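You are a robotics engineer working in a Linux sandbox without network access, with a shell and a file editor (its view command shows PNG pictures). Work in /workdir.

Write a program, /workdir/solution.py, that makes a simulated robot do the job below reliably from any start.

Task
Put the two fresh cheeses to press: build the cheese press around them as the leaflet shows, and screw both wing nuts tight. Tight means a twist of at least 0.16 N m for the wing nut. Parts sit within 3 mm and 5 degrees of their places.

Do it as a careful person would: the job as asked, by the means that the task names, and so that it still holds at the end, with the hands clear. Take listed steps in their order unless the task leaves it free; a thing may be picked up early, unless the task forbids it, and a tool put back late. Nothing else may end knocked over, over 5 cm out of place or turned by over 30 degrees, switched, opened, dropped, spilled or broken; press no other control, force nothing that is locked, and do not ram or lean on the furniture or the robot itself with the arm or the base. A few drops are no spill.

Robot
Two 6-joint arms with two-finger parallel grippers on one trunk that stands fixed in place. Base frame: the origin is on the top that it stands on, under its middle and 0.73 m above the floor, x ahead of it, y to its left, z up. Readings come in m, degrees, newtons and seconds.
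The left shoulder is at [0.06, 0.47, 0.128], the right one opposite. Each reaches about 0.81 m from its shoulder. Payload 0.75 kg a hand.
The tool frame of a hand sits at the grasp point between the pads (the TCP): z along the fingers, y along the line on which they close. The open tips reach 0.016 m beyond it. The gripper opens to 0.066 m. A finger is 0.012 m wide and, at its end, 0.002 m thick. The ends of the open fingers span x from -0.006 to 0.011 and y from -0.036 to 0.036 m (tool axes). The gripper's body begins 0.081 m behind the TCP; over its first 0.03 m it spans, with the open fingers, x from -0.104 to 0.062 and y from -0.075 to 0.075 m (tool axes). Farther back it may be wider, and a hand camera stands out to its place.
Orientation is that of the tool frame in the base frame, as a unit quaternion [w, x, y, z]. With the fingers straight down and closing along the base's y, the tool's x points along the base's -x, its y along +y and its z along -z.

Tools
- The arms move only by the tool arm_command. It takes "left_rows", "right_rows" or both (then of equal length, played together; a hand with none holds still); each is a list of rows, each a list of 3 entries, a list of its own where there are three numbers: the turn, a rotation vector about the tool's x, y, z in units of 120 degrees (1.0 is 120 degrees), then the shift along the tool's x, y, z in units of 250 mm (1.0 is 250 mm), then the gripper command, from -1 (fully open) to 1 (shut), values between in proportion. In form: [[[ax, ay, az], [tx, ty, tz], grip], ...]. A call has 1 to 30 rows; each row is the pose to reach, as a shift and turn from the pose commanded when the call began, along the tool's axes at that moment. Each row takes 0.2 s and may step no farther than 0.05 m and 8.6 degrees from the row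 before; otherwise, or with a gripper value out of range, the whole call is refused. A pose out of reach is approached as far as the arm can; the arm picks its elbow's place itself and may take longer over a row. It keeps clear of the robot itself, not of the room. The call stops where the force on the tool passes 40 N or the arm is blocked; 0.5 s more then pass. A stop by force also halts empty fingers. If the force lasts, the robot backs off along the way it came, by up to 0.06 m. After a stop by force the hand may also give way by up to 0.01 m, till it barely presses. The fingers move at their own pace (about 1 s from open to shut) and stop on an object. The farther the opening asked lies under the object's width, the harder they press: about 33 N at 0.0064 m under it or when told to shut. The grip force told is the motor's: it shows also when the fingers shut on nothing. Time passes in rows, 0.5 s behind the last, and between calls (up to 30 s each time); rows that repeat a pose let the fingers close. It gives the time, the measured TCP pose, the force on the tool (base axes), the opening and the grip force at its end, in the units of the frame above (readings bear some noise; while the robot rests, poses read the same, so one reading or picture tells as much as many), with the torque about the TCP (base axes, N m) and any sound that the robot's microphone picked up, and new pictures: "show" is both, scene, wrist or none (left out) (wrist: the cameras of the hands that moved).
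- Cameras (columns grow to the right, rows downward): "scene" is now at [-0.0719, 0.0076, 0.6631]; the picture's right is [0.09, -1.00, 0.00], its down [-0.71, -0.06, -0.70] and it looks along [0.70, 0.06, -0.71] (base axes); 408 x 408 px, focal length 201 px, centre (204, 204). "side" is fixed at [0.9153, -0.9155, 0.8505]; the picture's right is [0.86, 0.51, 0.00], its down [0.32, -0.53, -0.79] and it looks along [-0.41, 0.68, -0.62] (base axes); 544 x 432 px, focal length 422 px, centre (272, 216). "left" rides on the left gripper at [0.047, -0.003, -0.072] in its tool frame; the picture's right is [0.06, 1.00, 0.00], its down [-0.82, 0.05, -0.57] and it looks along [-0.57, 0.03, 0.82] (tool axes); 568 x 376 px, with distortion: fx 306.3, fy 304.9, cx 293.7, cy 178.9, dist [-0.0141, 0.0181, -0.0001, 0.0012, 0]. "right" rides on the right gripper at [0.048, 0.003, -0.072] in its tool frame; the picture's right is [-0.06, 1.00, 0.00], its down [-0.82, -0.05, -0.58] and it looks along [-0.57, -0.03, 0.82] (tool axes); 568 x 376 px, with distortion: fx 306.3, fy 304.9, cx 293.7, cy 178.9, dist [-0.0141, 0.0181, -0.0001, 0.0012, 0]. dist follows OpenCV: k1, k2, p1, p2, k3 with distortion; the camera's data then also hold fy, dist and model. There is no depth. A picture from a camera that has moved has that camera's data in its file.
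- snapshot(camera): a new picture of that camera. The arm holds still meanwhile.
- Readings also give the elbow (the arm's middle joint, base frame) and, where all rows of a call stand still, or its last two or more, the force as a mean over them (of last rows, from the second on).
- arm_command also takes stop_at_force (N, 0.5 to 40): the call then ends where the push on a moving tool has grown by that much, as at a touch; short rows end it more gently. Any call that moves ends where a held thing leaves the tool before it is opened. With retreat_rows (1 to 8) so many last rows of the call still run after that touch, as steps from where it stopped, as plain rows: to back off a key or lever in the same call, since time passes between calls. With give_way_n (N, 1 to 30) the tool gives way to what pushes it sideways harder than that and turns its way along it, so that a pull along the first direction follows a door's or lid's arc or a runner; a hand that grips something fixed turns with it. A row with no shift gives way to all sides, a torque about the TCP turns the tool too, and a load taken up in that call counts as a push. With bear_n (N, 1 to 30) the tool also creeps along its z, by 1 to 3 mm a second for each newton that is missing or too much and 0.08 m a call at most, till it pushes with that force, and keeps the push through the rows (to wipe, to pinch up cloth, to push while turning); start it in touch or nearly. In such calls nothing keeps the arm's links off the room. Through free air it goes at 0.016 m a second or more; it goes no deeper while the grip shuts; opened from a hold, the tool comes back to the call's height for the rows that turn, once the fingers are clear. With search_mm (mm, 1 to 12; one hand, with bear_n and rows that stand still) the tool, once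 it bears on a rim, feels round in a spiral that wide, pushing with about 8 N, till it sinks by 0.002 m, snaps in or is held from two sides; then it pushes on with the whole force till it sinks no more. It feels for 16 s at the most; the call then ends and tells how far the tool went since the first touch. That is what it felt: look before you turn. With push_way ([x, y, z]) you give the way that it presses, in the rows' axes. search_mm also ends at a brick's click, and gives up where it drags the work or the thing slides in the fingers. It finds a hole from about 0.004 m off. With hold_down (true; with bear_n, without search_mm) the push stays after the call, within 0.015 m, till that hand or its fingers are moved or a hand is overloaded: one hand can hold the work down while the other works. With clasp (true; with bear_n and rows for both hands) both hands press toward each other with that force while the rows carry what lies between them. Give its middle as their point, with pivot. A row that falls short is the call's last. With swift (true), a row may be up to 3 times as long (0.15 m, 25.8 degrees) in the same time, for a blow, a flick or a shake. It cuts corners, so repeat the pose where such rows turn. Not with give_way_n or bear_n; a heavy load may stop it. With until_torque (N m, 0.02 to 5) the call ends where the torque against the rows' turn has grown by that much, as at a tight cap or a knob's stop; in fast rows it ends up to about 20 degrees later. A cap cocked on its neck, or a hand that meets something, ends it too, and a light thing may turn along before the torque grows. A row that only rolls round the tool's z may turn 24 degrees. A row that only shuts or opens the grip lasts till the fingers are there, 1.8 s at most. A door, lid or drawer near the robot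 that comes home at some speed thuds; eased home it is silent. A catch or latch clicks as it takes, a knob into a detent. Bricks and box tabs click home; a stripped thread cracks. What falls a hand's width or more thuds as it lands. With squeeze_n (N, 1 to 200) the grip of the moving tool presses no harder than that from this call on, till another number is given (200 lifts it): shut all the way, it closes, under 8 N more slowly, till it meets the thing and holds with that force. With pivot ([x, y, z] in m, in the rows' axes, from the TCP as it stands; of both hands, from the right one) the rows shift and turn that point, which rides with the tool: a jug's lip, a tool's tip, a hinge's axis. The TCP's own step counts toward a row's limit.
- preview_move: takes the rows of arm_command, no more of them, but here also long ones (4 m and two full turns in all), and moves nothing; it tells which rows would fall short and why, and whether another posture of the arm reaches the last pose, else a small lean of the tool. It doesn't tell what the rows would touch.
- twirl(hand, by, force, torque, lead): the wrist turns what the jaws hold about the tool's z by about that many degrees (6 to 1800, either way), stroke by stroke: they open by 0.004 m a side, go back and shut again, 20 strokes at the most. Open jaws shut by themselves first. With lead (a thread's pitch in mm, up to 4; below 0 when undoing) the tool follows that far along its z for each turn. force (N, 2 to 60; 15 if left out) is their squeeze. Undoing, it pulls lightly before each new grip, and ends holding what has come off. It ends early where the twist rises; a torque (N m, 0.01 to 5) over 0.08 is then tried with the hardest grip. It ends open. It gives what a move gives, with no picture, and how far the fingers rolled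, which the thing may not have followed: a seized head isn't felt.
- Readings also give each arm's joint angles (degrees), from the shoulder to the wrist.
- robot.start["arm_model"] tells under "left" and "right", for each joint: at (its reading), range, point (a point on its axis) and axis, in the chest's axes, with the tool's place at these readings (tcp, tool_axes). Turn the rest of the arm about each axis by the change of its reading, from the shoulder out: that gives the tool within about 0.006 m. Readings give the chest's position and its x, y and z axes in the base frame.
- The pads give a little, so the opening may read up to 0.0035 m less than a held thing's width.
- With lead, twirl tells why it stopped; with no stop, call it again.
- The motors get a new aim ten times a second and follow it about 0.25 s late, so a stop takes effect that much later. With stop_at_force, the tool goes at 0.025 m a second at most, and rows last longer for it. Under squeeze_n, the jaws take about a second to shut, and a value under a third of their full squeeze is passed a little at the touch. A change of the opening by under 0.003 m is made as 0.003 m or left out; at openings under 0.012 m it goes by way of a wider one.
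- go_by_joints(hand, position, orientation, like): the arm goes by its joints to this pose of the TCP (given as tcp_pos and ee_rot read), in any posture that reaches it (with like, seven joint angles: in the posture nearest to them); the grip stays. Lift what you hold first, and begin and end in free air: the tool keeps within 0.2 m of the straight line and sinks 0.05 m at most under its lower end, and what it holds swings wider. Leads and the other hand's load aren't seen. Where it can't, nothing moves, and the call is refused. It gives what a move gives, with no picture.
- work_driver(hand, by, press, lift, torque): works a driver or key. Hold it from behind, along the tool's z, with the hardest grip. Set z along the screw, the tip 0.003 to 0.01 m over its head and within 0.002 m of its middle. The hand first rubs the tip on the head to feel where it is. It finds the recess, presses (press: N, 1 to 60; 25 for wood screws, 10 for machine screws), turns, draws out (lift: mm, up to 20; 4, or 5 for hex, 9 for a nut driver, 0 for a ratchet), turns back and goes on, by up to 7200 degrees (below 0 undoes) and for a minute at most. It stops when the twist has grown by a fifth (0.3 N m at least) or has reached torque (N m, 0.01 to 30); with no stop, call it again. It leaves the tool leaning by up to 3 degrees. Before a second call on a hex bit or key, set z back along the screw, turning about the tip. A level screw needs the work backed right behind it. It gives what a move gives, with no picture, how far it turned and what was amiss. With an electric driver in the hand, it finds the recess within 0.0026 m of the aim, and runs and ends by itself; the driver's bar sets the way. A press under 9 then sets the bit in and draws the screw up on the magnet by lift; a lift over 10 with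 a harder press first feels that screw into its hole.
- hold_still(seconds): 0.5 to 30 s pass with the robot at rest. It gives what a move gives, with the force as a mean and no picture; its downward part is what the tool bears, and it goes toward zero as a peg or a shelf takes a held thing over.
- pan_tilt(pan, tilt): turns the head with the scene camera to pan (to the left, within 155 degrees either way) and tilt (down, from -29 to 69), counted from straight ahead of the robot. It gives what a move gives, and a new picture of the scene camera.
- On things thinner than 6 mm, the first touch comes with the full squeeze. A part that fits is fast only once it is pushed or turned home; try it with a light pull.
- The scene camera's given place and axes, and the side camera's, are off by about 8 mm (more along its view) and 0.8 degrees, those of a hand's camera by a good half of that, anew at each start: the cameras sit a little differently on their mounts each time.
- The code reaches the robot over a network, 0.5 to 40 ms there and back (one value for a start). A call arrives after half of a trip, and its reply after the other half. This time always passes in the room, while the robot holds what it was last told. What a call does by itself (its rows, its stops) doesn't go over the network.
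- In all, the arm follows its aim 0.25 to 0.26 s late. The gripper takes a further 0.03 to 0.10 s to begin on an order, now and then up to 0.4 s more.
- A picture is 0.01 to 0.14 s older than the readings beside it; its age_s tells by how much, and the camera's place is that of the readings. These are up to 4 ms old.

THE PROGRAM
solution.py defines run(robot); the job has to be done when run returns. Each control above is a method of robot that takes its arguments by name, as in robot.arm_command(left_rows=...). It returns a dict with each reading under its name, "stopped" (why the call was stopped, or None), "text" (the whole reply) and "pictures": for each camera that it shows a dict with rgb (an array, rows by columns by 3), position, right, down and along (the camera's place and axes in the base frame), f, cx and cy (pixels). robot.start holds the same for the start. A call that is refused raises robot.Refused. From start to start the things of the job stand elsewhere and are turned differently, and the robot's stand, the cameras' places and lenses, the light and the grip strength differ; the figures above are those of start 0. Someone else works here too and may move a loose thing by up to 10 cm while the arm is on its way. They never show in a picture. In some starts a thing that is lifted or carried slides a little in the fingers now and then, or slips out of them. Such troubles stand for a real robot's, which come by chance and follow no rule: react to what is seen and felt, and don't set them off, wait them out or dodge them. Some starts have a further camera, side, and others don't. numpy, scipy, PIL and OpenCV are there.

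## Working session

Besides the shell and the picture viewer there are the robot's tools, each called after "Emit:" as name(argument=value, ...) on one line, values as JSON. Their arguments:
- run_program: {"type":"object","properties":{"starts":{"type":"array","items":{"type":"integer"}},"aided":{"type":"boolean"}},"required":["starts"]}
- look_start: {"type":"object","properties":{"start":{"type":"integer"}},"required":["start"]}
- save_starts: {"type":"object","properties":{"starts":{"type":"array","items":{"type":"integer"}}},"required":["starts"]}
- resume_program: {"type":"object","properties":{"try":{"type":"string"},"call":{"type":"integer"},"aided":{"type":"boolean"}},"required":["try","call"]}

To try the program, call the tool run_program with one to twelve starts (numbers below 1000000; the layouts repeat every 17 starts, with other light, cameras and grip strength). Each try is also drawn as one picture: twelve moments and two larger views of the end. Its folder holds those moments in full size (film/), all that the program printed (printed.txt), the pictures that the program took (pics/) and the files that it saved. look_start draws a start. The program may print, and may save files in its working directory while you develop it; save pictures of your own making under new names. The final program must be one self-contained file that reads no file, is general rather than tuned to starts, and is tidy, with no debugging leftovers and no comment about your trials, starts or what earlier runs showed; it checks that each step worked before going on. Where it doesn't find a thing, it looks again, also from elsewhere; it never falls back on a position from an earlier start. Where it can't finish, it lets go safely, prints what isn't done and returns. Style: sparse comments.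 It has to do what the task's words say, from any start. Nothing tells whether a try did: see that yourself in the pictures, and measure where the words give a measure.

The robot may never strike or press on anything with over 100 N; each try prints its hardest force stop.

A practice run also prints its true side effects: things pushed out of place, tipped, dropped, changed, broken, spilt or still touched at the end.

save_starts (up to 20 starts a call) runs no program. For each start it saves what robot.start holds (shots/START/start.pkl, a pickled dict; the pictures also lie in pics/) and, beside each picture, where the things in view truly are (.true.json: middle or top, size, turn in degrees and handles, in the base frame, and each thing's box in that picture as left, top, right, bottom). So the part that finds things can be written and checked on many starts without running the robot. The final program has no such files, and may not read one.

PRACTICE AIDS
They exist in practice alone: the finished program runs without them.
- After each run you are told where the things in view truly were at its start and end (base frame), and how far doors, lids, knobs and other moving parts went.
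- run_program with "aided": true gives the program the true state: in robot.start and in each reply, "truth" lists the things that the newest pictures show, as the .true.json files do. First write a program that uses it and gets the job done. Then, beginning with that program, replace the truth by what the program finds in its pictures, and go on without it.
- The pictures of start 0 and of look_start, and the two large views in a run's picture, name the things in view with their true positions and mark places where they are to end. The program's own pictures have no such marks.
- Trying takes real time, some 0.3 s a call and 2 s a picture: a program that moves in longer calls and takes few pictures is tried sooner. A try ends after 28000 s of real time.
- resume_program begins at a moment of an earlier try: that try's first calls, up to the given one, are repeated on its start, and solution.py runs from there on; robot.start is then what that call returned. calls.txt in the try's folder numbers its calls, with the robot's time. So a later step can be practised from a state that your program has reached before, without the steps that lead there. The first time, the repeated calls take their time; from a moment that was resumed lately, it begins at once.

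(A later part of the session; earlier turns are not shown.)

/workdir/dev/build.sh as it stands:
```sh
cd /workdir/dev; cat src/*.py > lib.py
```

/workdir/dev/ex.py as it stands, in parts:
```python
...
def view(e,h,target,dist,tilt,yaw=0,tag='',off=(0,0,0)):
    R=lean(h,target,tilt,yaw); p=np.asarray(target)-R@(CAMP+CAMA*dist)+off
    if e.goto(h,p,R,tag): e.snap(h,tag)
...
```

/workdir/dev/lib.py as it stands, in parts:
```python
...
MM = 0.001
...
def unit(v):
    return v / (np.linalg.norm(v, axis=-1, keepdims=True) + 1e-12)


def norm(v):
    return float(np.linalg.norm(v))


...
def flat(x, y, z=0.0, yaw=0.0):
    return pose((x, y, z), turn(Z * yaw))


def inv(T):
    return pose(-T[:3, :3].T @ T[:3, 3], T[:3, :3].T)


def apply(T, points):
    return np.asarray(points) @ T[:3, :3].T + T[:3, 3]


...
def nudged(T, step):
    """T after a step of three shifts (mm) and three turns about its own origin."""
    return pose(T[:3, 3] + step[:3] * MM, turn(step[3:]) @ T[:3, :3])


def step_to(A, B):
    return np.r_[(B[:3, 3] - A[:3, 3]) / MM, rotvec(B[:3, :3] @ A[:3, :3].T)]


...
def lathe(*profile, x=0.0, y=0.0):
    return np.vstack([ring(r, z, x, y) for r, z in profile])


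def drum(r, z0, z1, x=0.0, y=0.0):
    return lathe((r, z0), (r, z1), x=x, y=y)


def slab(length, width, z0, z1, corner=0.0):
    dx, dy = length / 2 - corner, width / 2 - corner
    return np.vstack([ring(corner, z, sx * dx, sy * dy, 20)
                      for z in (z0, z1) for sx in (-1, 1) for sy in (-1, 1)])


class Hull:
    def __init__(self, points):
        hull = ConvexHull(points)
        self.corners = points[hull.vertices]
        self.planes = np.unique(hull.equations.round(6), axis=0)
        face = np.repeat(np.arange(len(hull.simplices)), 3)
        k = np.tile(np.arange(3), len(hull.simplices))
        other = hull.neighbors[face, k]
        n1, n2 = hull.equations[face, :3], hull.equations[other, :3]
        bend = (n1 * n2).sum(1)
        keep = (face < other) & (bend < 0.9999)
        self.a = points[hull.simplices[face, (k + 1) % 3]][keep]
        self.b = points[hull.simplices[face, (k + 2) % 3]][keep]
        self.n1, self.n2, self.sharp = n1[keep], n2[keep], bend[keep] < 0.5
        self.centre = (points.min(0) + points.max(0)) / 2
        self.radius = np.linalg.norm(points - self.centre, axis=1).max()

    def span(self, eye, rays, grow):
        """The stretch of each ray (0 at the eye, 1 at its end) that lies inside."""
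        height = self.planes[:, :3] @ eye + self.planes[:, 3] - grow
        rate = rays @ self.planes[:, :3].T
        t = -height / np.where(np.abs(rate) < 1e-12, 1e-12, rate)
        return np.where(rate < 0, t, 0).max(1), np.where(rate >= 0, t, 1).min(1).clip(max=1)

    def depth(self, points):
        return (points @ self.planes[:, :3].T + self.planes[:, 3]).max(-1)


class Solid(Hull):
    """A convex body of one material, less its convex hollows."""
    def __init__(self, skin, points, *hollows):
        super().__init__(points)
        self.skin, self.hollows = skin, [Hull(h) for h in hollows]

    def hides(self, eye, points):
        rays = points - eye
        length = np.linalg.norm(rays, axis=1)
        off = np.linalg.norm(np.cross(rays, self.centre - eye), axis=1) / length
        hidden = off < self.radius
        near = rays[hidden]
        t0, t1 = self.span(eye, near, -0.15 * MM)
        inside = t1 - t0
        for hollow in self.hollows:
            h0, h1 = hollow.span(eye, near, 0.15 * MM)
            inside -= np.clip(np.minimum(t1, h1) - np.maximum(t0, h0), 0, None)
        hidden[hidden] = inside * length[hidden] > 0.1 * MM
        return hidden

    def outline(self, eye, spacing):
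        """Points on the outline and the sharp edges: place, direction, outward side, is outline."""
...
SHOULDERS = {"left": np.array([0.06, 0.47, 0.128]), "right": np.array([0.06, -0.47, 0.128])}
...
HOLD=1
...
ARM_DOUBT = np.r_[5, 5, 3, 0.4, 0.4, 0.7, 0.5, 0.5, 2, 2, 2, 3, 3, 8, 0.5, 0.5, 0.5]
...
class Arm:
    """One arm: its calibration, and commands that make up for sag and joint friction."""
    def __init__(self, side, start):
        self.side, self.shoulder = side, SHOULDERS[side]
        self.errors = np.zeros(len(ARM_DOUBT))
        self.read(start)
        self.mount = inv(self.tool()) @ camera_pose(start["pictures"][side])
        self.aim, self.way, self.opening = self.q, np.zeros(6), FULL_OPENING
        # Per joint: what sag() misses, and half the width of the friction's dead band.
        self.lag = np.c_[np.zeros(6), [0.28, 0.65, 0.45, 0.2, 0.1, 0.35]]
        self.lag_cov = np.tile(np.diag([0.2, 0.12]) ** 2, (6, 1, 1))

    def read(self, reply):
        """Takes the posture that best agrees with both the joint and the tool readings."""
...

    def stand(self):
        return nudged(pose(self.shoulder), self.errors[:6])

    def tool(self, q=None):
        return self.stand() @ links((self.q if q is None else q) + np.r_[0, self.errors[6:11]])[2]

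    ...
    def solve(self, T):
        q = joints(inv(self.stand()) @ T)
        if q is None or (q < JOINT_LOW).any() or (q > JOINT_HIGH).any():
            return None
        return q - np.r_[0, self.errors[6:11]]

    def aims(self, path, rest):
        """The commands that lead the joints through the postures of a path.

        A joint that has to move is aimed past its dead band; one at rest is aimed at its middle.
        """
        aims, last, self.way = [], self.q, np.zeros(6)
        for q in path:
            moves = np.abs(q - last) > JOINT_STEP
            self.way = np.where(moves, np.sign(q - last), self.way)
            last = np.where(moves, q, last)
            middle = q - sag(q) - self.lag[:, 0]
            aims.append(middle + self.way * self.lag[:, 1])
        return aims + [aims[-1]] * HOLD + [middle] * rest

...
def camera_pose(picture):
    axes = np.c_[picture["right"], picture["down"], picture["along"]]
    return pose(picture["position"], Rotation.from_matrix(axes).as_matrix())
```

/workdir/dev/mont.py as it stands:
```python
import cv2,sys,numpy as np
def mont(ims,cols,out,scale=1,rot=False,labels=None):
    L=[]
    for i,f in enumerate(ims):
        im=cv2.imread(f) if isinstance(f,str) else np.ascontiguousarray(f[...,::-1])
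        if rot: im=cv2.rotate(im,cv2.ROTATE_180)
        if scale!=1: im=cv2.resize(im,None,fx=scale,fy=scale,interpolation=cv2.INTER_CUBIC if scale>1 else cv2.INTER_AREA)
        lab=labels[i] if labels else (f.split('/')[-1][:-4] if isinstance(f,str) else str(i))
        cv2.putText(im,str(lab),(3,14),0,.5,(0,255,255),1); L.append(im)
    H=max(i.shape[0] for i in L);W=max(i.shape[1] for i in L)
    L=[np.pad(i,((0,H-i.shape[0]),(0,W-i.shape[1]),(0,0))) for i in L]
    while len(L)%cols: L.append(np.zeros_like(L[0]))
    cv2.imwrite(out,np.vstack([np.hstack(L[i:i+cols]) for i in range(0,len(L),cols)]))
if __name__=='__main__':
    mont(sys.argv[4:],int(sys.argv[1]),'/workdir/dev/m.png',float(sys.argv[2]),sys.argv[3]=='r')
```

```bash
cd /workdir/dev; python - <<'E'
s=open('src/b_shapes.py').read()
s=s.replace('''class Hull:
''','''def mirrored(points, axis):
    return points * (1 - 2 * axis)


class Hull:
''')
s=s.replace('''        self.skin, self.hollows = skin, [Hull(h) for h in hollows]
''','''        self.skin, self.hollows = skin, [Hull(h) for h in hollows]
        self.walls = [h.planes[np.abs(h.planes[:, None] - self.planes).max(2).min(1) > 1e-5]
                      for h in self.hollows]

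    def distance(self, points):
        return np.max([self.depth(points)] + [-(points @ w[:, :3].T + w[:, 3]).max(-1)
                                              for w in self.walls], axis=0)
''')
s=s.replace('''        near = rays[hidden]
''','''        near = rays[hidden]
        if not len(near):
            return hidden
''')
open('src/b_shapes.py','w').write(s)
E
cat > src/c_kinds.py <<'E'
# ---------------------------------------------------------------- the parts (sizes in mm)

class Kind:
    """A sort of part. It looks the same after a turn by `spin` about its z (0: it is round)."""

    def __init__(self, name, spin, *solids, flips=False):
        self.name, self.spin, self.solids, self.flips = name, spin, solids, flips
        self.corners = np.vstack([solid.corners for solid in solids])
        self.half = np.abs(self.corners).max(0)
        self.radius = np.linalg.norm(self.corners, axis=1).max()

    def distance(self, points):
        return np.min([solid.distance(points) for solid in self.solids], axis=0)


def tube(skin, outer, inner, height):
    return Solid(skin, drum(outer, -height / 2, height / 2), drum(inner, -height / 2, height / 2))


ROD_X, ROD_TOP, DISC_X = 102, 160.5, 39.5
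WING = np.array([(x, y, z) for y in (-1.5, 1.5) for x, z in (
    (7, -8.5), (12, -7.5), (20.5, 2.5), (19.5, 8.5), (15, 10.5), (11, 7.5), (7, -0.5))]) * MM
FINGER = np.array([(s * x, y, z) for s in (-1, 1) for x, y, z in (
    (6, 0, 16), (6, 2, 16), (27, 2, -42), (27, 21, -42))]) * MM
KNUCKLE = np.array([(s * x, y, z) for s in (-1, 1) for y in (3, 27) for x, z in (
    (27, -42), (32, -52), (26, -78))]) * MM

TRAY = Kind("tray", 180, Solid("dark wood", slab(240, 300, -5, 5, 12)))
BASE = Kind("press base", 180,
            Solid("wood", slab(250, 120, 0, 22), slab(172, 92, 18, 22)),
            *[Solid("steel", drum(r, 22, top, x)) for x in (-ROD_X, ROD_X)
              for r, top in ((3.9, ROD_TOP), (9, 24))])
PAN = Kind("whey pan", 180,
           Solid("steel", slab(170, 90, -9, 9, 10), slab(164, 84, -7, 9, 7)),
           *[Solid("steel", drum(25, -7, -3, x)) for x in (-DISC_X, DISC_X)])
HOOP = Kind("hoop", 0, tube("blue", 30, 27.2, 48), flips=True)
CHEESE = Kind("cheese", 0, Solid("cream", lathe((25.4, -15), (25.4, 12.3), (22.7, 15))))
FOLLOWER = Kind("follower", 0, Solid("wood", drum(26, -18, -9)), Solid("wood", drum(9, -9, 18)))
BAR = Kind("bar", 180, Solid("wood", slab(240, 30, -9, 9, 6),
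                             *[drum(4.5, -9, 9, x) for x in (-ROD_X, ROD_X)]), flips=True)
SPRING = Kind("spring", 0, tube("red", 9.7, 6.2, 30), flips=True)
COLLAR = Kind("collar", 0, tube("brass", 12, 4.3, 10), flips=True)
NUT = Kind("wing nut", 180, Solid("steel", drum(7.8, -10.5, -0.5), drum(3.8, -10.5, -0.5)),
           Solid("steel", WING), Solid("steel", mirrored(WING, X)))
JAW = Kind("jaw", 360, Solid("black", FINGER), Solid("black", KNUCKLE))


E
cat > src/e_view.py <<'E'
# ---------------------------------------------------------------- pictures

def camera_pose(picture):
    axes = np.c_[picture["right"], picture["down"], picture["along"]]
    return pose(picture["position"], Rotation.from_matrix(axes).as_matrix())


def jaws(tool, opening):
    return [(JAW, tool @ flat(0, s * opening / 2, 0, 90 - s * 90)) for s in (-1, 1)]


def sample(image, pixels):
    found = cv2.remap(image, pixels.astype(np.float32).reshape(len(pixels), -1, 2), None,
                      cv2.INTER_LINEAR)
    return found.reshape(pixels.shape[:-1] + image.shape[2:])


class View:
    """A picture from a hand's camera."""

    def __init__(self, picture, arm):
        self.arm, self.q, self.width, self.rgb = arm, arm.q, arm.width, picture["rgb"]
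        self.focal = np.array([picture["f"], picture.get("fy", picture["f"])])
        self.centre = np.array([picture["cx"], picture["cy"]]) - 0.5
        self.lens = picture.get("dist", np.zeros(5))
        self.size = np.array(self.rgb.shape[1::-1])
        self.image = cv2.GaussianBlur(self.rgb.astype(np.float32), (0, 0), 0.7)
        self.gy, self.gx = np.gradient(self.image, axis=(0, 1))
        self.spread_edges = {}

    def camera(self):
        return self.arm.camera(self.q)

    def project(self, points):
        """Pixels of points that are given in the camera's frame."""
        xy = points[..., :2] / np.maximum(points[..., 2:], MM)
        r2 = np.minimum((xy * xy).sum(-1, keepdims=True), 2)
        k1, k2, p1, p2, _ = self.lens
        xy = (xy * (1 + k1 * r2 + k2 * r2 * r2) + 2 * xy.prod(-1, keepdims=True) * [p1, p2]
              + (r2 + 2 * xy * xy) * [p2, p1])
        return xy * self.focal + self.centre

    def pixels(self, points):
        return self.project(apply(inv(self.camera()), points))

    def sees(self, points, scenery=()):
        camera = self.camera()
        local = apply(inv(camera), points)
        pixels = self.project(local)
        seen = (local[:, 2] > 0.02) & (pixels > 3).all(1) & (pixels < self.size - 4).all(1)
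        for kind, T in jaws(self.arm.tool(self.q), self.width - 1.5 * MM) + list(scenery):
            eye, moved = apply(inv(T), camera[:3, 3]), apply(inv(T), points)
            for solid in kind.solids:
                if seen.any():
                    seen[seen] = ~solid.hides(eye, moved[seen])
        return seen

    def edge_map(self, blur):
        """How near each pixel is to an edge, for eight directions of the edge's normal."""
        if blur not in self.spread_edges:
            if blur:
                disc = cv2.getStructuringElement(cv2.MORPH_ELLIPSE, (2 * blur - 1,) * 2)
                maps = [cv2.GaussianBlur(cv2.dilate(m, disc), (0, 0), blur)
                        for m in self.edge_map(0)]
            else:
                xx, xy, yy = [np.einsum("ijk,ijk->ij", a, b) for a, b in (
                    (self.gx, self.gx), (self.gx, self.gy), (self.gy, self.gy))]
                turns = np.arange(8, dtype=np.float32) * np.float32(np.pi / 8)
                across = np.sqrt(np.abs([xx * c * c + 2 * xy * c * s + yy * s * s
                                         for c, s in zip(np.cos(turns), np.sin(turns))]))
                maps = np.maximum(across - np.roll(across, 4, axis=0) - 2, 0)
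                maps = maps / (maps + 6)
            self.spread_edges[blur] = np.array(maps)
        return self.spread_edges[blur]

    def nearest_edges(self, pixels, normals, reach):
        """Offset and strength of the likeliest edge along each normal."""
        steps = np.arange(-reach - 1, reach + 1.1, 0.5)
        line = pixels[:, None] + steps[:, None] * normals[:, None]
        gx, gy = sample(self.gx, line), sample(self.gy, line)
        nx, ny = normals.T[:, :, None, None]
        across = np.linalg.norm(gx * nx + gy * ny, axis=2)
        clean = np.maximum(across - np.linalg.norm(gx * ny - gy * nx, axis=2), 0)[:, 2:-2]
        peak = (across[:, 2:-2] >= across[:, 3:-1]) & (across[:, 2:-2] >= across[:, 1:-3])
        merit = peak * np.sqrt(clean) * np.exp(-(steps[2:-2] / reach) ** 2)
        i, best = np.arange(len(pixels)), merit.argmax(1)
        a, b, c = across[i, best], across[i, best + 2], across[i, best + 4]
        offset = steps[best + 2] + np.clip((a - c) / np.minimum(2 * (a - 2 * b + c), -1e-3), -0.5, 0.5)
        return offset, clean[i, best] * peak[i, best]


class Trace:
    """The edges of a part that a view should show, and how they move when the part does."""

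    def __init__(self, view, kind, T, scenery):
        camera = view.camera()
        eye = apply(inv(T), camera[:3, 3])
        spacing = max(3 * norm(eye) / view.focal[0], kind.radius / 45)
        points, along, side, rim = [np.concatenate(column) for column in zip(
            *[solid.outline(eye, spacing) for solid in kind.solids])]
        seen = view.sees(apply(T, points), [(kind, T)] + scenery)
        self.view, self.share = view, (seen & rim).sum() / max(rim.sum(), 1)
        self.points, self.along, self.side, self.rim = points[seen], along[seen], side[seen], rim[seen]
        self.weight = np.where(self.rim, 1, 0.4)
        self.to_camera = inv(camera)
        self.place(T)

    def place(self, T):
        M = self.to_camera @ T
        local = apply(M, self.points)
        self.pixels = self.view.project(local)
        x, y, z = local.T
        flow = np.array([[1 / z, 0 * z, -x / z ** 2], [0 * z, 1 / z, -y / z ** 2]]).transpose(2, 0, 1)
        flow = self.view.focal[:, None] * flow @ self.to_camera[:3, :3]
        tangent, outward = [np.einsum("nij,nj->ni", flow, v @ T[:3, :3].T)
                            for v in (self.along, self.side)]
        normals = unit(tangent[:, ::-1] * [1, -1])
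        self.normals = normals * np.where((normals * outward).sum(1, keepdims=True) < 0, -1, 1)
        lever = self.points @ T[:3, :3].T
        self.flow = np.concatenate([flow * MM, np.radians(np.cross(lever[:, None], flow))], axis=2)

    def blur(self, doubt):
        """The doubt of the edges' places, in pixels."""
        return np.sqrt(np.einsum("nij,jk,nik->n", self.flow, doubt, self.flow).mean())

    def merits(self, steps, blur):
        """How well the edges lie on edges of the picture after each of these steps."""
        some = slice(None, None, len(self.points) // 150 + 1)
        moved = np.rint(self.pixels[some, :, None] + self.flow[some] @ steps.T).astype(int)
        u, v = [moved[:, k].clip(0, self.view.size[k] - 1) for k in (0, 1)]
        way = np.rint(np.arctan2(*self.normals[some].T[::-1]) * 8 / np.pi).astype(int) % 8
        return self.weight[some] @ self.view.edge_map(blur)[way[:, None], v, u] / self.weight[some].sum()


def traces_of(views, kind, T, scenery):
    return [t for t in (Trace(view, kind, T, scenery) for view in views) if len(t.points) >= 15]


def hunt(views, kind, T, doubt, scenery):
    """Searches the range of a doubtful pose for the place where the model's edges fit best."""
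    draws = np.random.default_rng(0).normal(size=(700, 6))
    root, found = np.linalg.cholesky(doubt + np.eye(6) * 1e-6), np.zeros(6)
    for scale in (1.4, 0.7, 0.35, 0.15):
        traces = traces_of(views, kind, nudged(T, root @ found), scenery)
        spread = scale * max([t.blur(doubt) for t in traces], default=0)
        if spread < 1.2:
            break
        steps = np.vstack([np.zeros(6), scale * draws])
        merit = np.mean([t.merits(steps @ root.T, 1 if spread < 5 else 2 if spread < 12 else 4)
                         for t in traces], axis=0)
        found = found + steps[np.argmax(merit * np.exp(-0.008 * ((found + steps) ** 2).sum(1)))]
    return nudged(T, root @ found)


class Fit:
    """The pose near T, within its doubt, at which a model best fits the edges in some views."""

    def __init__(self, views, kind, T, doubt, scenery):
        self.kind, self.merit, self.share = kind, 0.0, 0.0
        self.pose = hunt(views, kind, T, doubt, scenery)
        # The seventh unknown is how far bright or dark outlines seem to swell, in pixels.
        prior = block_diag(np.linalg.inv(doubt + np.eye(6) * 1e-6), 1 / 0.2 ** 2)
        for reach in (4, 3, 2, 2):
            traces = traces_of(views, kind, self.pose, scenery)
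            if not traces:
                return
            offset, strength = np.hstack([t.view.nearest_edges(t.pixels, t.normals, reach)
                                          for t in traces])
            J = np.vstack([np.c_[np.einsum("ni,nij->nj", t.normals, t.flow), t.rim] for t in traces])
            expected = np.concatenate([t.weight for t in traces])
            found = expected * np.clip((strength - 2.5) / 8, 0, 1)
            step, pull = np.zeros(7), prior @ np.r_[step_to(self.pose, T), 0]
            for width in (1, 0.7, 0.5, 0.35, 0.35):
                weight = found / (1 + ((offset - J @ step) / (width * reach)) ** 2) ** 2 / 0.5 ** 2
                H, b = J.T @ (J * weight[:, None]), J.T @ (weight * offset)
                step = np.linalg.solve(H + prior, b + pull)
            anchor, self.pose = self.pose, nudged(self.pose, step[:6])
        self.merit = found @ np.exp(-(offset - J @ step) ** 2) / expected.sum()
        self.share = max(t.share for t in traces)
        cov = np.linalg.inv(H + np.diag([1e-4] * 6 + [prior[6, 6]]))
        self.anchor, self.step, self.cov = anchor, (cov @ b)[:6], cov[:6, :6]


E
cat > src/f_belief.py <<'E'
# ---------------------------------------------------------------- what is believed

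def doubt(shift, rise, tilt, yaw):
    return np.diag(np.square([shift, shift, rise, tilt, tilt, yaw], dtype=float))


class Thing:
    """A part, with its pose in the frame of its parent: a hand, another part or the room."""

    def __init__(self, kind, T):
        self.kind, self.local, self.parent = kind, T, None

    def pose(self):
        return self.parent.pose() @ self.local if self.parent else self.local

    def chain(self):
        return [self] + (self.parent.chain() if self.parent else [])

    def nudge(self, step):
        self.local = nudged(self.local, step)


class Belief:
    """A Kalman filter over arms and things; each keeps its own mean, this keeps the covariance."""

    def __init__(self):
        self.slots, self.cov = {}, np.zeros((0, 0))

    def reset(self, member, cov):
        if member not in self.slots:
            self.slots[member] = len(self.cov) + np.arange(len(cov))
            self.cov = block_diag(self.cov, cov)
        slot = self.slots[member]
        self.cov[slot] = self.cov[:, slot] = 0
        self.loosen(member, cov)

    def loosen(self, member, cov):
        self.cov[np.ix_(self.slots[member], self.slots[member])] += cov

    def slope(self, measure, members):
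        value = measure()
        J = np.zeros((len(value), len(self.cov)))
        for member in set(members):
            slot = self.slots[member]
            for column, step in zip(slot, np.eye(len(slot)) * 0.01):
                member.nudge(step)
                J[:, column] = (measure() - value) / 0.01
                member.nudge(-step)
        return J

    def correct(self, J, miss, noise):
        """Takes a measurement in, unless it is far from all that is believed."""
        spread = self.cov @ J.T
        weight = np.linalg.inv(J @ spread + noise)
        if miss @ weight @ miss > 60:
            return False
        step = spread @ weight @ miss
        for member, slot in self.slots.items():
            member.nudge(step[slot])
        self.cov -= spread @ weight @ spread.T
        self.cov = (self.cov + self.cov.T) / 2
        return True

    def observe(self, view, thing, scenery, least):
        """Fits a thing to a view and takes the fit in if its merit is at least `least`."""
        camera, T = view.camera(), thing.pose()
        J = self.slope(lambda: step_to(T, camera @ inv(view.camera()) @ thing.pose()),
                       [view.arm] + thing.chain())
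        lever = np.eye(6)
        lever[:3, 3:] = np.radians(np.cross(T[:3, 3] - camera[:3, 3], np.eye(3))) / MM
        jitter = doubt(0.12, 0.12, 0.1, 0.1)
        if view.arm not in thing.chain():
            jitter += lever @ doubt(0.12, 0.12, 0.05, 0.05) @ lever.T
        fit = Fit([view], thing.kind, T, J @ self.cov @ J.T + jitter, scenery)
        fit.taken = fit.merit >= least and self.correct(
            J, step_to(T, fit.anchor) + fit.step, fit.cov + jitter)
        return fit


E
python - <<'E'
s=open('src/d_arm.py').read()
s=s.replace("HOLD=1\n","").replace("[aims[-1]] * HOLD + [middle] * rest","aims[-1:] + [middle] * rest")
s=s.replace('''    def stand(self):''','''    def chain(self):
        return [self]

    def stand(self):''')
s=s.replace("def tool(self","def pose(self").replace("self.tool(","self.pose(")
s=s.replace("[0.28, 0.65, 0.45, 0.2, 0.1, 0.35]","[0.26, 0.67, 0.45, 0.17, 0.17, 0.28]").replace("np.c_[np.zeros(6), ","np.c_[[0, 0.12, 0, 0, 0.15, 0], ").replace("np.diag([0.2, 0.12])","np.diag([0.1, 0.07])")
open('src/d_arm.py','w').write(s)
s=open('src/e_view.py').read().replace("arm.tool(","arm.pose("); open('src/e_view.py','w').write(s)
E
bash build.sh
cat > dv.py <<'E'
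from lib import *
import pickle,json,glob,rec,time
from mont import mont
KN={'cheese press base':BASE,'whey pan':PAN,'press bar':BAR,'cheese hoop':HOOP,'fresh cheese':CHEESE,'cheese follower':FOLLOWER,'press spring':SPRING,'spring collar':COLLAR,'wing nut':NUT,'cheese hoop board':TRAY,'press bar board':TRAY}
def tpose(t):
    c=list(t['centre']); k=KN[t['name']]
    if k is BASE: c[2]=0
    if k is TRAY: c[2]=.005
    return flat(*c,t['yaw'])
def truths(log):
    th={}
    for l in log:
        for t in l['r'].get('truth') or []:
            if t['name'] in KN: th[(t['name'],round(t['centre'][0],2),round(t['centre'][1],2))]=t
    return list(th.values())
def draw(view,items,S=2,scenery=None):
    im=cv2.resize(view.rgb,None,fx=S,fy=S,interpolation=cv2.INTER_CUBIC)
    for i,(k,T) in enumerate(items):
        t=Trace(view,k,T,[o for j,o in enumerate(items) if j!=i] if scenery is None else scenery)
        for p,r in zip(t.pixels,t.rim): cv2.circle(im,tuple(np.round((p+.5)*S-.5).astype(int)),0 if S<2 else 1,(255,0,255) if r else (0,0,255),-1)
    return im
E
cat > t14.py <<'E'
from dv import *
for s in (7,8,11):
    log=pickle.load(open(f'../runs/007_start{s}/log.pkl','rb')); B=Belief()
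    arms={h:Arm(h,log[0]['r']) for h in SHOULDERS}
    for a in arms.values(): B.reset(a,np.diag(ARM_DOUBT**2))
    TT=[t for t in truths(log) if t['tilt']==0]; things=[Thing(KN[t['name']],tpose(t)) for t in TT]
    for t in things: B.reset(t,doubt(3,.2,.1,2))
    t0=time.time(); n=0; M={}
    for l in log[1:]:
        for h,a in arms.items():
            if h in l['r']['pictures']:
                a.read(l['r']); v=View(l['r']['pictures'][h],a); n+=1; out=[]
                for t in sorted(things,key=lambda t:-t.kind.radius):
                    if v.sees(apply(t.pose(),t.kind.corners[::5])).mean()<.15: continue
                    f=B.observe(v,t,[(o.kind,o.pose()) for o in things if o is not t],.35); out.append(f'{t.kind.name[:4]}{f.merit:.2f}{"" if f.taken else "!"}'); M.setdefault(t.kind.name,[]).append(f.merit)
                if n%36 in(1,2,3,5,8,20): print(h,n,' '.join(out),'\n      ',a.errors)
    print('time/pic',(time.time()-t0)/n,{k:np.percentile(m,[10,50,90]).round(2).tolist() for k,m in M.items()})
    for a in arms.values(): print(a.errors,'\n',np.sqrt(B.cov.diagonal()[B.slots[a]]))
    print(np.array([step_to(tpose(t),th.pose())[[0,1,2,5]] for t,th in zip(TT,things)]).T)
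    pickle.dump({h:a.errors for h,a in arms.items()},open(f'err{s}.pkl','wb'))
E
python t14.py
```

```text
right 1 pres0.73 tray0.72 hoop0.84 foll0.30! foll0.00! chee0.82 chee0.69 
       [-2.1  -1.68 -1.18  0.04 -0.01  0.22 -0.05  0.08  0.28 -0.65 -1.52 -0.9   1.17  1.55  0.2   0.05 -0.12]
right 2 pres0.79 tray0.82 tray0.93 hoop0.88 foll0.73 chee0.85 
       [-1.59 -0.74 -0.63  0.12 -0.07  0.23 -0.05  0.17 -0.12 -0.46 -1.14 -2.43  2.01  0.35  0.51  0.24 -0.12]
right 3 pres0.84 hoop0.86 chee0.90 chee0.93 
       [-1.41 -0.95 -1.09  0.15 -0.08  0.15 -0.26  0.12 -0.11 -0.05 -1.12 -2.16  1.52  1.97  0.5   0.34 -0.11]
right 5 pres0.72 tray0.71 tray0.89 bar0.87 hoop0.74 foll0.63 chee0.83 chee0.85 
       [-1.43  0.26 -3.1   0.13  0.01  0.1  -0.07 -0.23 -0.21  0.05 -1.19 -2.21  1.68 -1.36  0.56  0.35 -0.1 ]
right 8 pres0.74 tray0.86 tray0.97 bar0.84 foll0.70 foll0.74 chee0.92 chee0.00! 
       [-1.91 -0.31 -2.86  0.12  0.02  0.13  0.06 -0.44 -0.25  0.1  -1.12 -2.42  1.63 -1.21  0.51  0.34 -0.07]
right 20 pres0.79 tray0.80 hoop0.99 foll0.72 chee0.86 
       [-2.21 -0.68 -1.96  0.03  0.19  0.11 -0.11 -0.39 -0.26  0.06 -1.15 -2.75  1.72 -0.77  0.53  0.38 -0.07]
left 37 pres0.85 whey0.52 
       [-2.48 -2.73 -0.42  0.11 -0.11 -0.7   0.06 -0.01  1.65 -1.11 -0.16 -0.4   0.83  3.51  0.09  0.17 -0.02]
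left 38 pres0.76 tray0.88 tray0.94 bar0.94 hoop0.78 chee0.00! wing0.68 
       [-3.6  -1.08 -0.46  0.2  -0.13 -0.54  0.13  0.11  1.14 -1.53 -0.06  0.9   1.78  1.8   0.43  0.42 -0.03]
left 39 pres0.74 tray0.89 tray0.82 bar0.88 whey0.63 foll0.75 chee0.96 
       [-4.13 -0.62  0.05  0.11 -0.36 -0.37  0.47 -0.09  0.87 -1.47  0.13  0.67  2.07  1.79  0.41  0.51 -0.02]
left 41 pres0.82 tray0.92 bar0.95 whey0.70 wing0.55 coll0.00! coll0.77 
       [-5.06 -1.17 -0.05  0.15 -0.36 -0.25  0.3   0.05  0.81 -1.52  0.23  0.75  1.52  2.14  0.3   0.53  0.  ]
left 44 pres0.75 tray0.71 tray0.92 bar0.90 whey0.72 hoop0.79 foll0.60 chee0.85 wing0.47 coll0.59 coll0.48 
       [-5.16 -1.35 -0.02  0.18 -0.32 -0.22  0.24  0.07  0.8  -1.51  0.27  0.77  1.52  2.14  0.28  0.54  0.01]
left 56 pres0.71 tray0.63 tray0.88 bar0.89 whey0.69 foll0.52 wing0.49 spri0.55 coll0.63 coll0.54 
       [-5.02 -0.94 -0.31  0.2  -0.28 -0.28  0.18  0.06  0.84 -1.53  0.16  0.73  1.31  2.21  0.28  0.56  0.04]
time/pic 0.13738620281219482 {'press base': [0.71, 0.77, 0.83], 'tray': [0.71, 0.84, 0.92], 'hoop': [0.68, 0.86, 0.95], 'follower': [0.51, 0.66, 0.77], 'cheese': [0.75, 0.87, 0.96], 'bar': [0.79, 0.92, 0.98], 'whey pan': [0.62, 0.73, 0.83], 'wing nut': [0.45, 0.59, 0.72], 'collar': [0.0, 0.77, 0.88], 'spring': [0.09, 0.64, 0.78]}
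[-4.9  -0.85 -0.28  0.18 -0.28 -0.27  0.2   0.06  0.83 -1.52  0.15  0.73  1.39  2.18  0.29  0.56  0.06] 
 [1.29 1.27 0.32 0.02 0.04 0.13 0.04 0.02 0.01 0.01 0.48 0.08 0.41 0.13 0.01 0.01 0.48]
[-2.42  0.    0.1  -0.22  0.39  0.06 -0.24 -0.46 -0.23  0.09 -1.11 -2.7   1.61 -0.53  0.51  0.36 -0.09] 
 [1.32 1.26 0.37 0.03 0.05 0.13 0.06 0.03 0.01 0.01 0.48 0.1  0.39 0.14 0.01 0.01 0.48]
[[-0.26  0.15 -0.17  0.37 -0.01 -0.46  0.39  0.27  0.38 -0.18  0.09  0.31  1.28  0.47]
 [-0.17 -0.2   0.07 -0.25  0.08  0.41 -0.33 -0.13  0.07  0.77 -0.16 -0.05  0.45 -0.28]
 [ 0.81  0.05 -0.06 -0.14  0.52  0.06 -0.07  0.06  0.34 -0.11  0.05 -0.03 -0.85 -0.61]
 [ 0.01 -0.01 -0.01 -0.66 -1.28  0.26 -0.17  0.01 -0.57  0.34 -0.08  0.07 -0.48  0.08]]
right 1 pres0.78 tray0.63 tray0.99 bar0.85 hoop0.92 foll0.72 foll0.31! chee0.90 chee0.73 
       [-2.35  4.72 -0.43 -0.23 -0.07  0.84  0.09  0.05 -2.09  0.41 -2.64 -1.16 -1.03  6.   -0.1   0.13 -0.14]
right 2 pres0.80 tray0.82 hoop0.86 
       [-0.3   4.53 -1.57 -0.33  0.19  0.57  0.13 -0.25 -3.02  0.22 -2.13 -6.88 -3.71  4.3   0.48 -0.46 -0.08]
right 3 pres0.78 tray0.64 tray0.35! bar0.98 hoop0.78 foll0.78 chee0.91 
       [ 1.96  3.88 -4.12 -0.31 -0.14  0.96  0.15 -0.58 -3.1   0.74 -1.43 -8.12 -2.27  4.24  0.3  -0.17 -0.07]
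right 5 pres0.89 hoop0.94 foll0.55 foll0.72 chee0.98 chee0.94 
       [ 1.18  3.46 -1.36 -0.22  0.06  1.03  0.03 -0.23 -3.3   0.36 -1.3  -8.48 -2.09  6.36  0.4  -0.16 -0.18]
right 8 pres0.81 tray0.92 tray0.37 bar0.96 whey0.62 spri0.00! spri0.61 coll0.90 
       [ 3.4   1.68 -1.68 -0.27 -0.04  1.23 -0.05 -0.17 -3.24  0.39 -1.18 -8.71 -1.63  6.15  0.35 -0.11 -0.11]
right 20 pres0.81 tray0.75 hoop0.87 foll0.74 chee0.00! 
       [ 1.73  3.08 -0.6  -0.33  0.09  1.08 -0.09 -0.11 -3.31  0.29 -1.33 -8.62 -1.47  6.06  0.42 -0.11 -0.07]
left 37 pres0.74 tray0.85 tray0.31! bar0.89 whey0.55 hoop0.97 foll0.84 spri0.32! spri0.55 coll0.75 coll0.80 
       [-3.05 -1.69 -0.88  0.06 -0.05 -0.16 -0.05  0.04 -0.49 -1.77 -0.15 -1.42  0.36 -1.38  0.17  0.16 -0.02]
left 38 pres0.72 tray0.40 bar0.90 whey0.63 foll0.56 chee0.99 spri0.47 spri0.51 coll0.00! coll0.51 
       [-3.88 -0.56 -0.99  0.28 -0.22  0.35 -0.17  0.4  -0.8  -1.23  0.34  0.62  2.36  1.68  0.13  0.36 -0.04]
left 39 pres0.73 tray0.47 bar0.94 whey0.69 foll0.61 coll0.54 
       [-3.9  -0.27 -3.13  0.06 -0.03  0.13 -0.39  0.18 -0.51 -1.24  0.03  0.89  2.04  1.13  0.32  0.31 -0.08]
left 41 pres0.76 tray0.66 bar0.96 foll0.82 
       [-5.56  0.87 -1.06  0.08 -0.01  0.23  0.04 -0.29 -0.55 -1.13  0.03 -0.33  1.85  2.81  0.28  0.3  -0.04]
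left 44 pres0.83 tray0.94 tray0.39 bar0.89 whey0.52 spri0.00! spri0.53 coll0.00! 
       [-5.37  1.57 -1.11  0.14  0.12  0.18 -0.09 -0.35 -0.59 -1.11 -0.03 -0.64  1.59  3.1   0.31  0.32 -0.04]
left 56 pres0.72 tray0.82 tray0.23! bar0.91 whey0.66 foll0.77 chee0.99 spri0.64 spri0.49 coll0.00! coll0.87 
       [-5.32  1.97 -1.22  0.    0.04  0.08 -0.02 -0.27 -0.51 -1.24 -0.08 -0.87  1.16  2.97  0.26  0.36 -0.08]
time/pic 0.14387078086535135 {'press base': [0.72, 0.79, 0.86], 'tray': [0.23, 0.68, 0.9], 'bar': [0.85, 0.94, 0.98], 'hoop': [0.77, 0.89, 0.98], 'follower': [0.58, 0.72, 0.84], 'cheese': [0.0, 0.86, 0.97], 'whey pan': [0.6, 0.68, 0.82], 'spring': [0.0, 0.54, 0.86], 'collar': [0.0, 0.79, 0.89]}
[-5.46  1.79 -1.47  0.01  0.05  0.1  -0.04 -0.27 -0.51 -1.24 -0.09 -0.72  1.15  2.8   0.26  0.36 -0.08] 
 [1.26 1.24 0.32 0.02 0.04 0.12 0.04 0.02 0.01 0.01 0.47 0.07 0.39 0.12 0.01 0.01 0.47]
[ 0.69  3.74 -0.71 -0.35  0.05  1.02 -0.11 -0.1  -3.35  0.28 -1.35 -8.53 -1.28  6.1   0.43 -0.1  -0.03] 
 [1.3  1.23 0.34 0.02 0.04 0.12 0.03 0.02 0.01 0.01 0.44 0.08 0.32 0.12 0.01 0.01 0.44]
[[  0.     0.45   0.4    0.63  -0.13   0.48   0.49   0.36   0.62   0.22   0.51   0.39   0.23  -2.93]
 [  0.3    1.03   0.74   1.14   1.17   0.62   0.97   0.65   1.25   0.46   0.79   0.86   1.26 -13.23]
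 [  0.61  -0.48  -0.2   -0.09   0.41  -0.01  -0.25   0.09   0.13   0.12  -0.26   0.01  -0.92   0.85]
 [  0.45  -0.02   0.06   0.65  -0.09  -0.33   0.06   0.07   0.08  -1.03   0.71  -0.14  -0.42  -3.98]]
right 1 pres0.75 tray0.83 bar0.93 hoop0.82 hoop0.67 foll0.62 chee0.00! 
       [-5.82  0.27 -0.9  -0.06 -0.17  0.25 -0.22  0.06 -1.27 -1.44 -0.65 -1.38  0.91 -1.37  0.03  0.3  -0.07]
right 2 pres0.82 tray0.93 bar0.00! 
       [-5.51  1.35 -1.02 -0.11 -0.13  0.28 -0.12  0.01 -1.23 -1.84 -0.64 -1.86  2.47 -3.06 -0.08  0.04 -0.1 ]
right 3 pres0.81 tray0.92 tray0.83 bar0.97 hoop0.83 coll0.00! 
       [-7.29  1.49 -2.51  0.02 -0.01  0.44  0.36 -0.68 -1.68 -1.62 -0.26 -2.19  2.1  -5.08 -0.02  0.19 -0.1 ]
right 5 pres0.71 tray0.90 tray0.84 bar0.86 hoop0.84 foll0.67 chee0.90 
       [-7.75  1.94 -1.89  0.19 -0.03  0.46  0.46 -0.74 -1.83 -1.53 -0.2  -2.7   2.59 -4.42 -0.02  0.29 -0.1 ]
right 8 pres0.85 tray0.85 tray0.88 hoop0.91 hoop0.93 chee0.98 
       [-7.53  1.55 -1.27  0.11  0.07  0.52  0.31 -0.68 -1.83 -1.56 -0.13 -2.68  2.83 -4.21 -0.01  0.28 -0.09]
right 20 pres0.76 tray0.87 tray0.52 bar0.84 foll0.72 chee0.00! 
       [-7.2   1.12 -0.12 -0.06  0.16  0.56  0.1  -0.54 -1.77 -1.6  -0.09 -2.67  2.92 -4.32 -0.09  0.31 -0.03]
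left 37 pres0.71 tray0.74 tray0.75 bar0.95 whey0.67 hoop0.91 foll0.61 chee0.91 wing0.44 spri0.37 coll0.00! coll0.78 
       [ 0.4  -3.2  -0.78  0.09  0.1  -0.1   0.2   0.1  -0.63 -0.83 -1.84 -1.73 -0.67  9.68  0.11  0.09 -0.11]
left 38 pres0.78 tray0.65 tray0.79 bar0.97 foll0.60 chee0.88 wing0.61 spri0.52 
       [-0.46 -0.53 -1.56 -0.05  0.11  0.21 -0.21  0.14 -0.46 -0.16 -1.56 -8.08  1.76 13.34 -0.04 -0.04 -0.13]
left 39 pres0.83 tray0.87 tray0.77 bar0.94 hoop0.96 foll0.66 wing0.62 spri0.67 
       [-0.57  0.29 -0.84 -0.1   0.27  0.08 -0.18 -0.04 -0.36 -0.08 -1.71 -8.23  1.56 14.03 -0.14 -0.07 -0.11]
left 41 pres0.78 tray0.86 tray0.77 bar0.87 whey0.64 hoop0.99 foll0.51 coll0.80 
       [-0.75 -0.49 -2.24 -0.08  0.33  0.14 -0.27 -0.14 -0.36  0.06 -1.73 -7.97  1.71 13.42 -0.16 -0.09 -0.04]
left 44 pres0.85 tray0.82 bar0.97 coll0.00! 
       [-0.87  0.35 -1.48 -0.05  0.28  0.11 -0.16 -0.24 -0.38  0.06 -1.77 -8.26  1.57 13.94 -0.15 -0.09 -0.04]
left 56 pres0.79 tray0.72 tray0.77 bar0.95 whey0.72 foll0.45 wing0.59 spri0.20! coll0.00! coll0.76 
       [-0.59  0.4  -1.79 -0.07  0.28  0.09 -0.24 -0.18 -0.36  0.08 -1.59 -8.47  1.36 14.29 -0.15 -0.09 -0.24]
time/pic 0.15849895609749687 {'press base': [0.68, 0.77, 0.83], 'tray': [0.67, 0.81, 0.91], 'bar': [0.83, 0.95, 0.97], 'hoop': [0.73, 0.84, 0.93], 'follower': [0.56, 0.66, 0.72], 'cheese': [0.51, 0.87, 0.96], 'collar': [0.0, 0.74, 0.89], 'whey pan': [0.59, 0.71, 0.77], 'wing nut': [0.47, 0.61, 0.66], 'spring': [0.04, 0.56, 0.8]}
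[-0.96  0.51 -1.05 -0.01  0.36  0.09 -0.29 -0.21 -0.33  0.08 -1.31 -8.6   1.23 14.77 -0.15 -0.1  -0.48] 
 [1.42 1.26 0.31 0.02 0.04 0.13 0.03 0.02 0.01 0.01 0.44 0.07 0.31 0.12 0.01 0.01 0.44]
[-8.49  1.86  0.36 -0.05  0.16  0.46  0.21 -0.61 -1.77 -1.62 -0.22 -2.55  2.98 -4.49 -0.07  0.31  0.05] 
 [1.19 1.27 0.3  0.02 0.04 0.13 0.03 0.02 0.01 0.01 0.48 0.09 0.38 0.11 0.01 0.01 0.48]
[[ 0.09  0.35  0.13 -0.46  0.62 -0.08  0.28  0.35 -0.01  0.39  0.16  0.36  0.56  0.67]
 [-0.09 -0.34 -0.1  -0.03  0.48  0.32 -0.07 -0.6  -0.08  0.19 -0.49 -0.16  0.52 -0.4 ]
 [ 0.85  0.06  0.04 -0.09  0.5   0.24 -0.46  0.15 -0.13  0.03 -0.06  0.04 -0.81 -0.35]
 [-0.21  0.03  0.42  1.13 -1.26  0.4  -0.53  0.1   0.28  2.69  0.01 -0.04 -0.44  0.02]]
```

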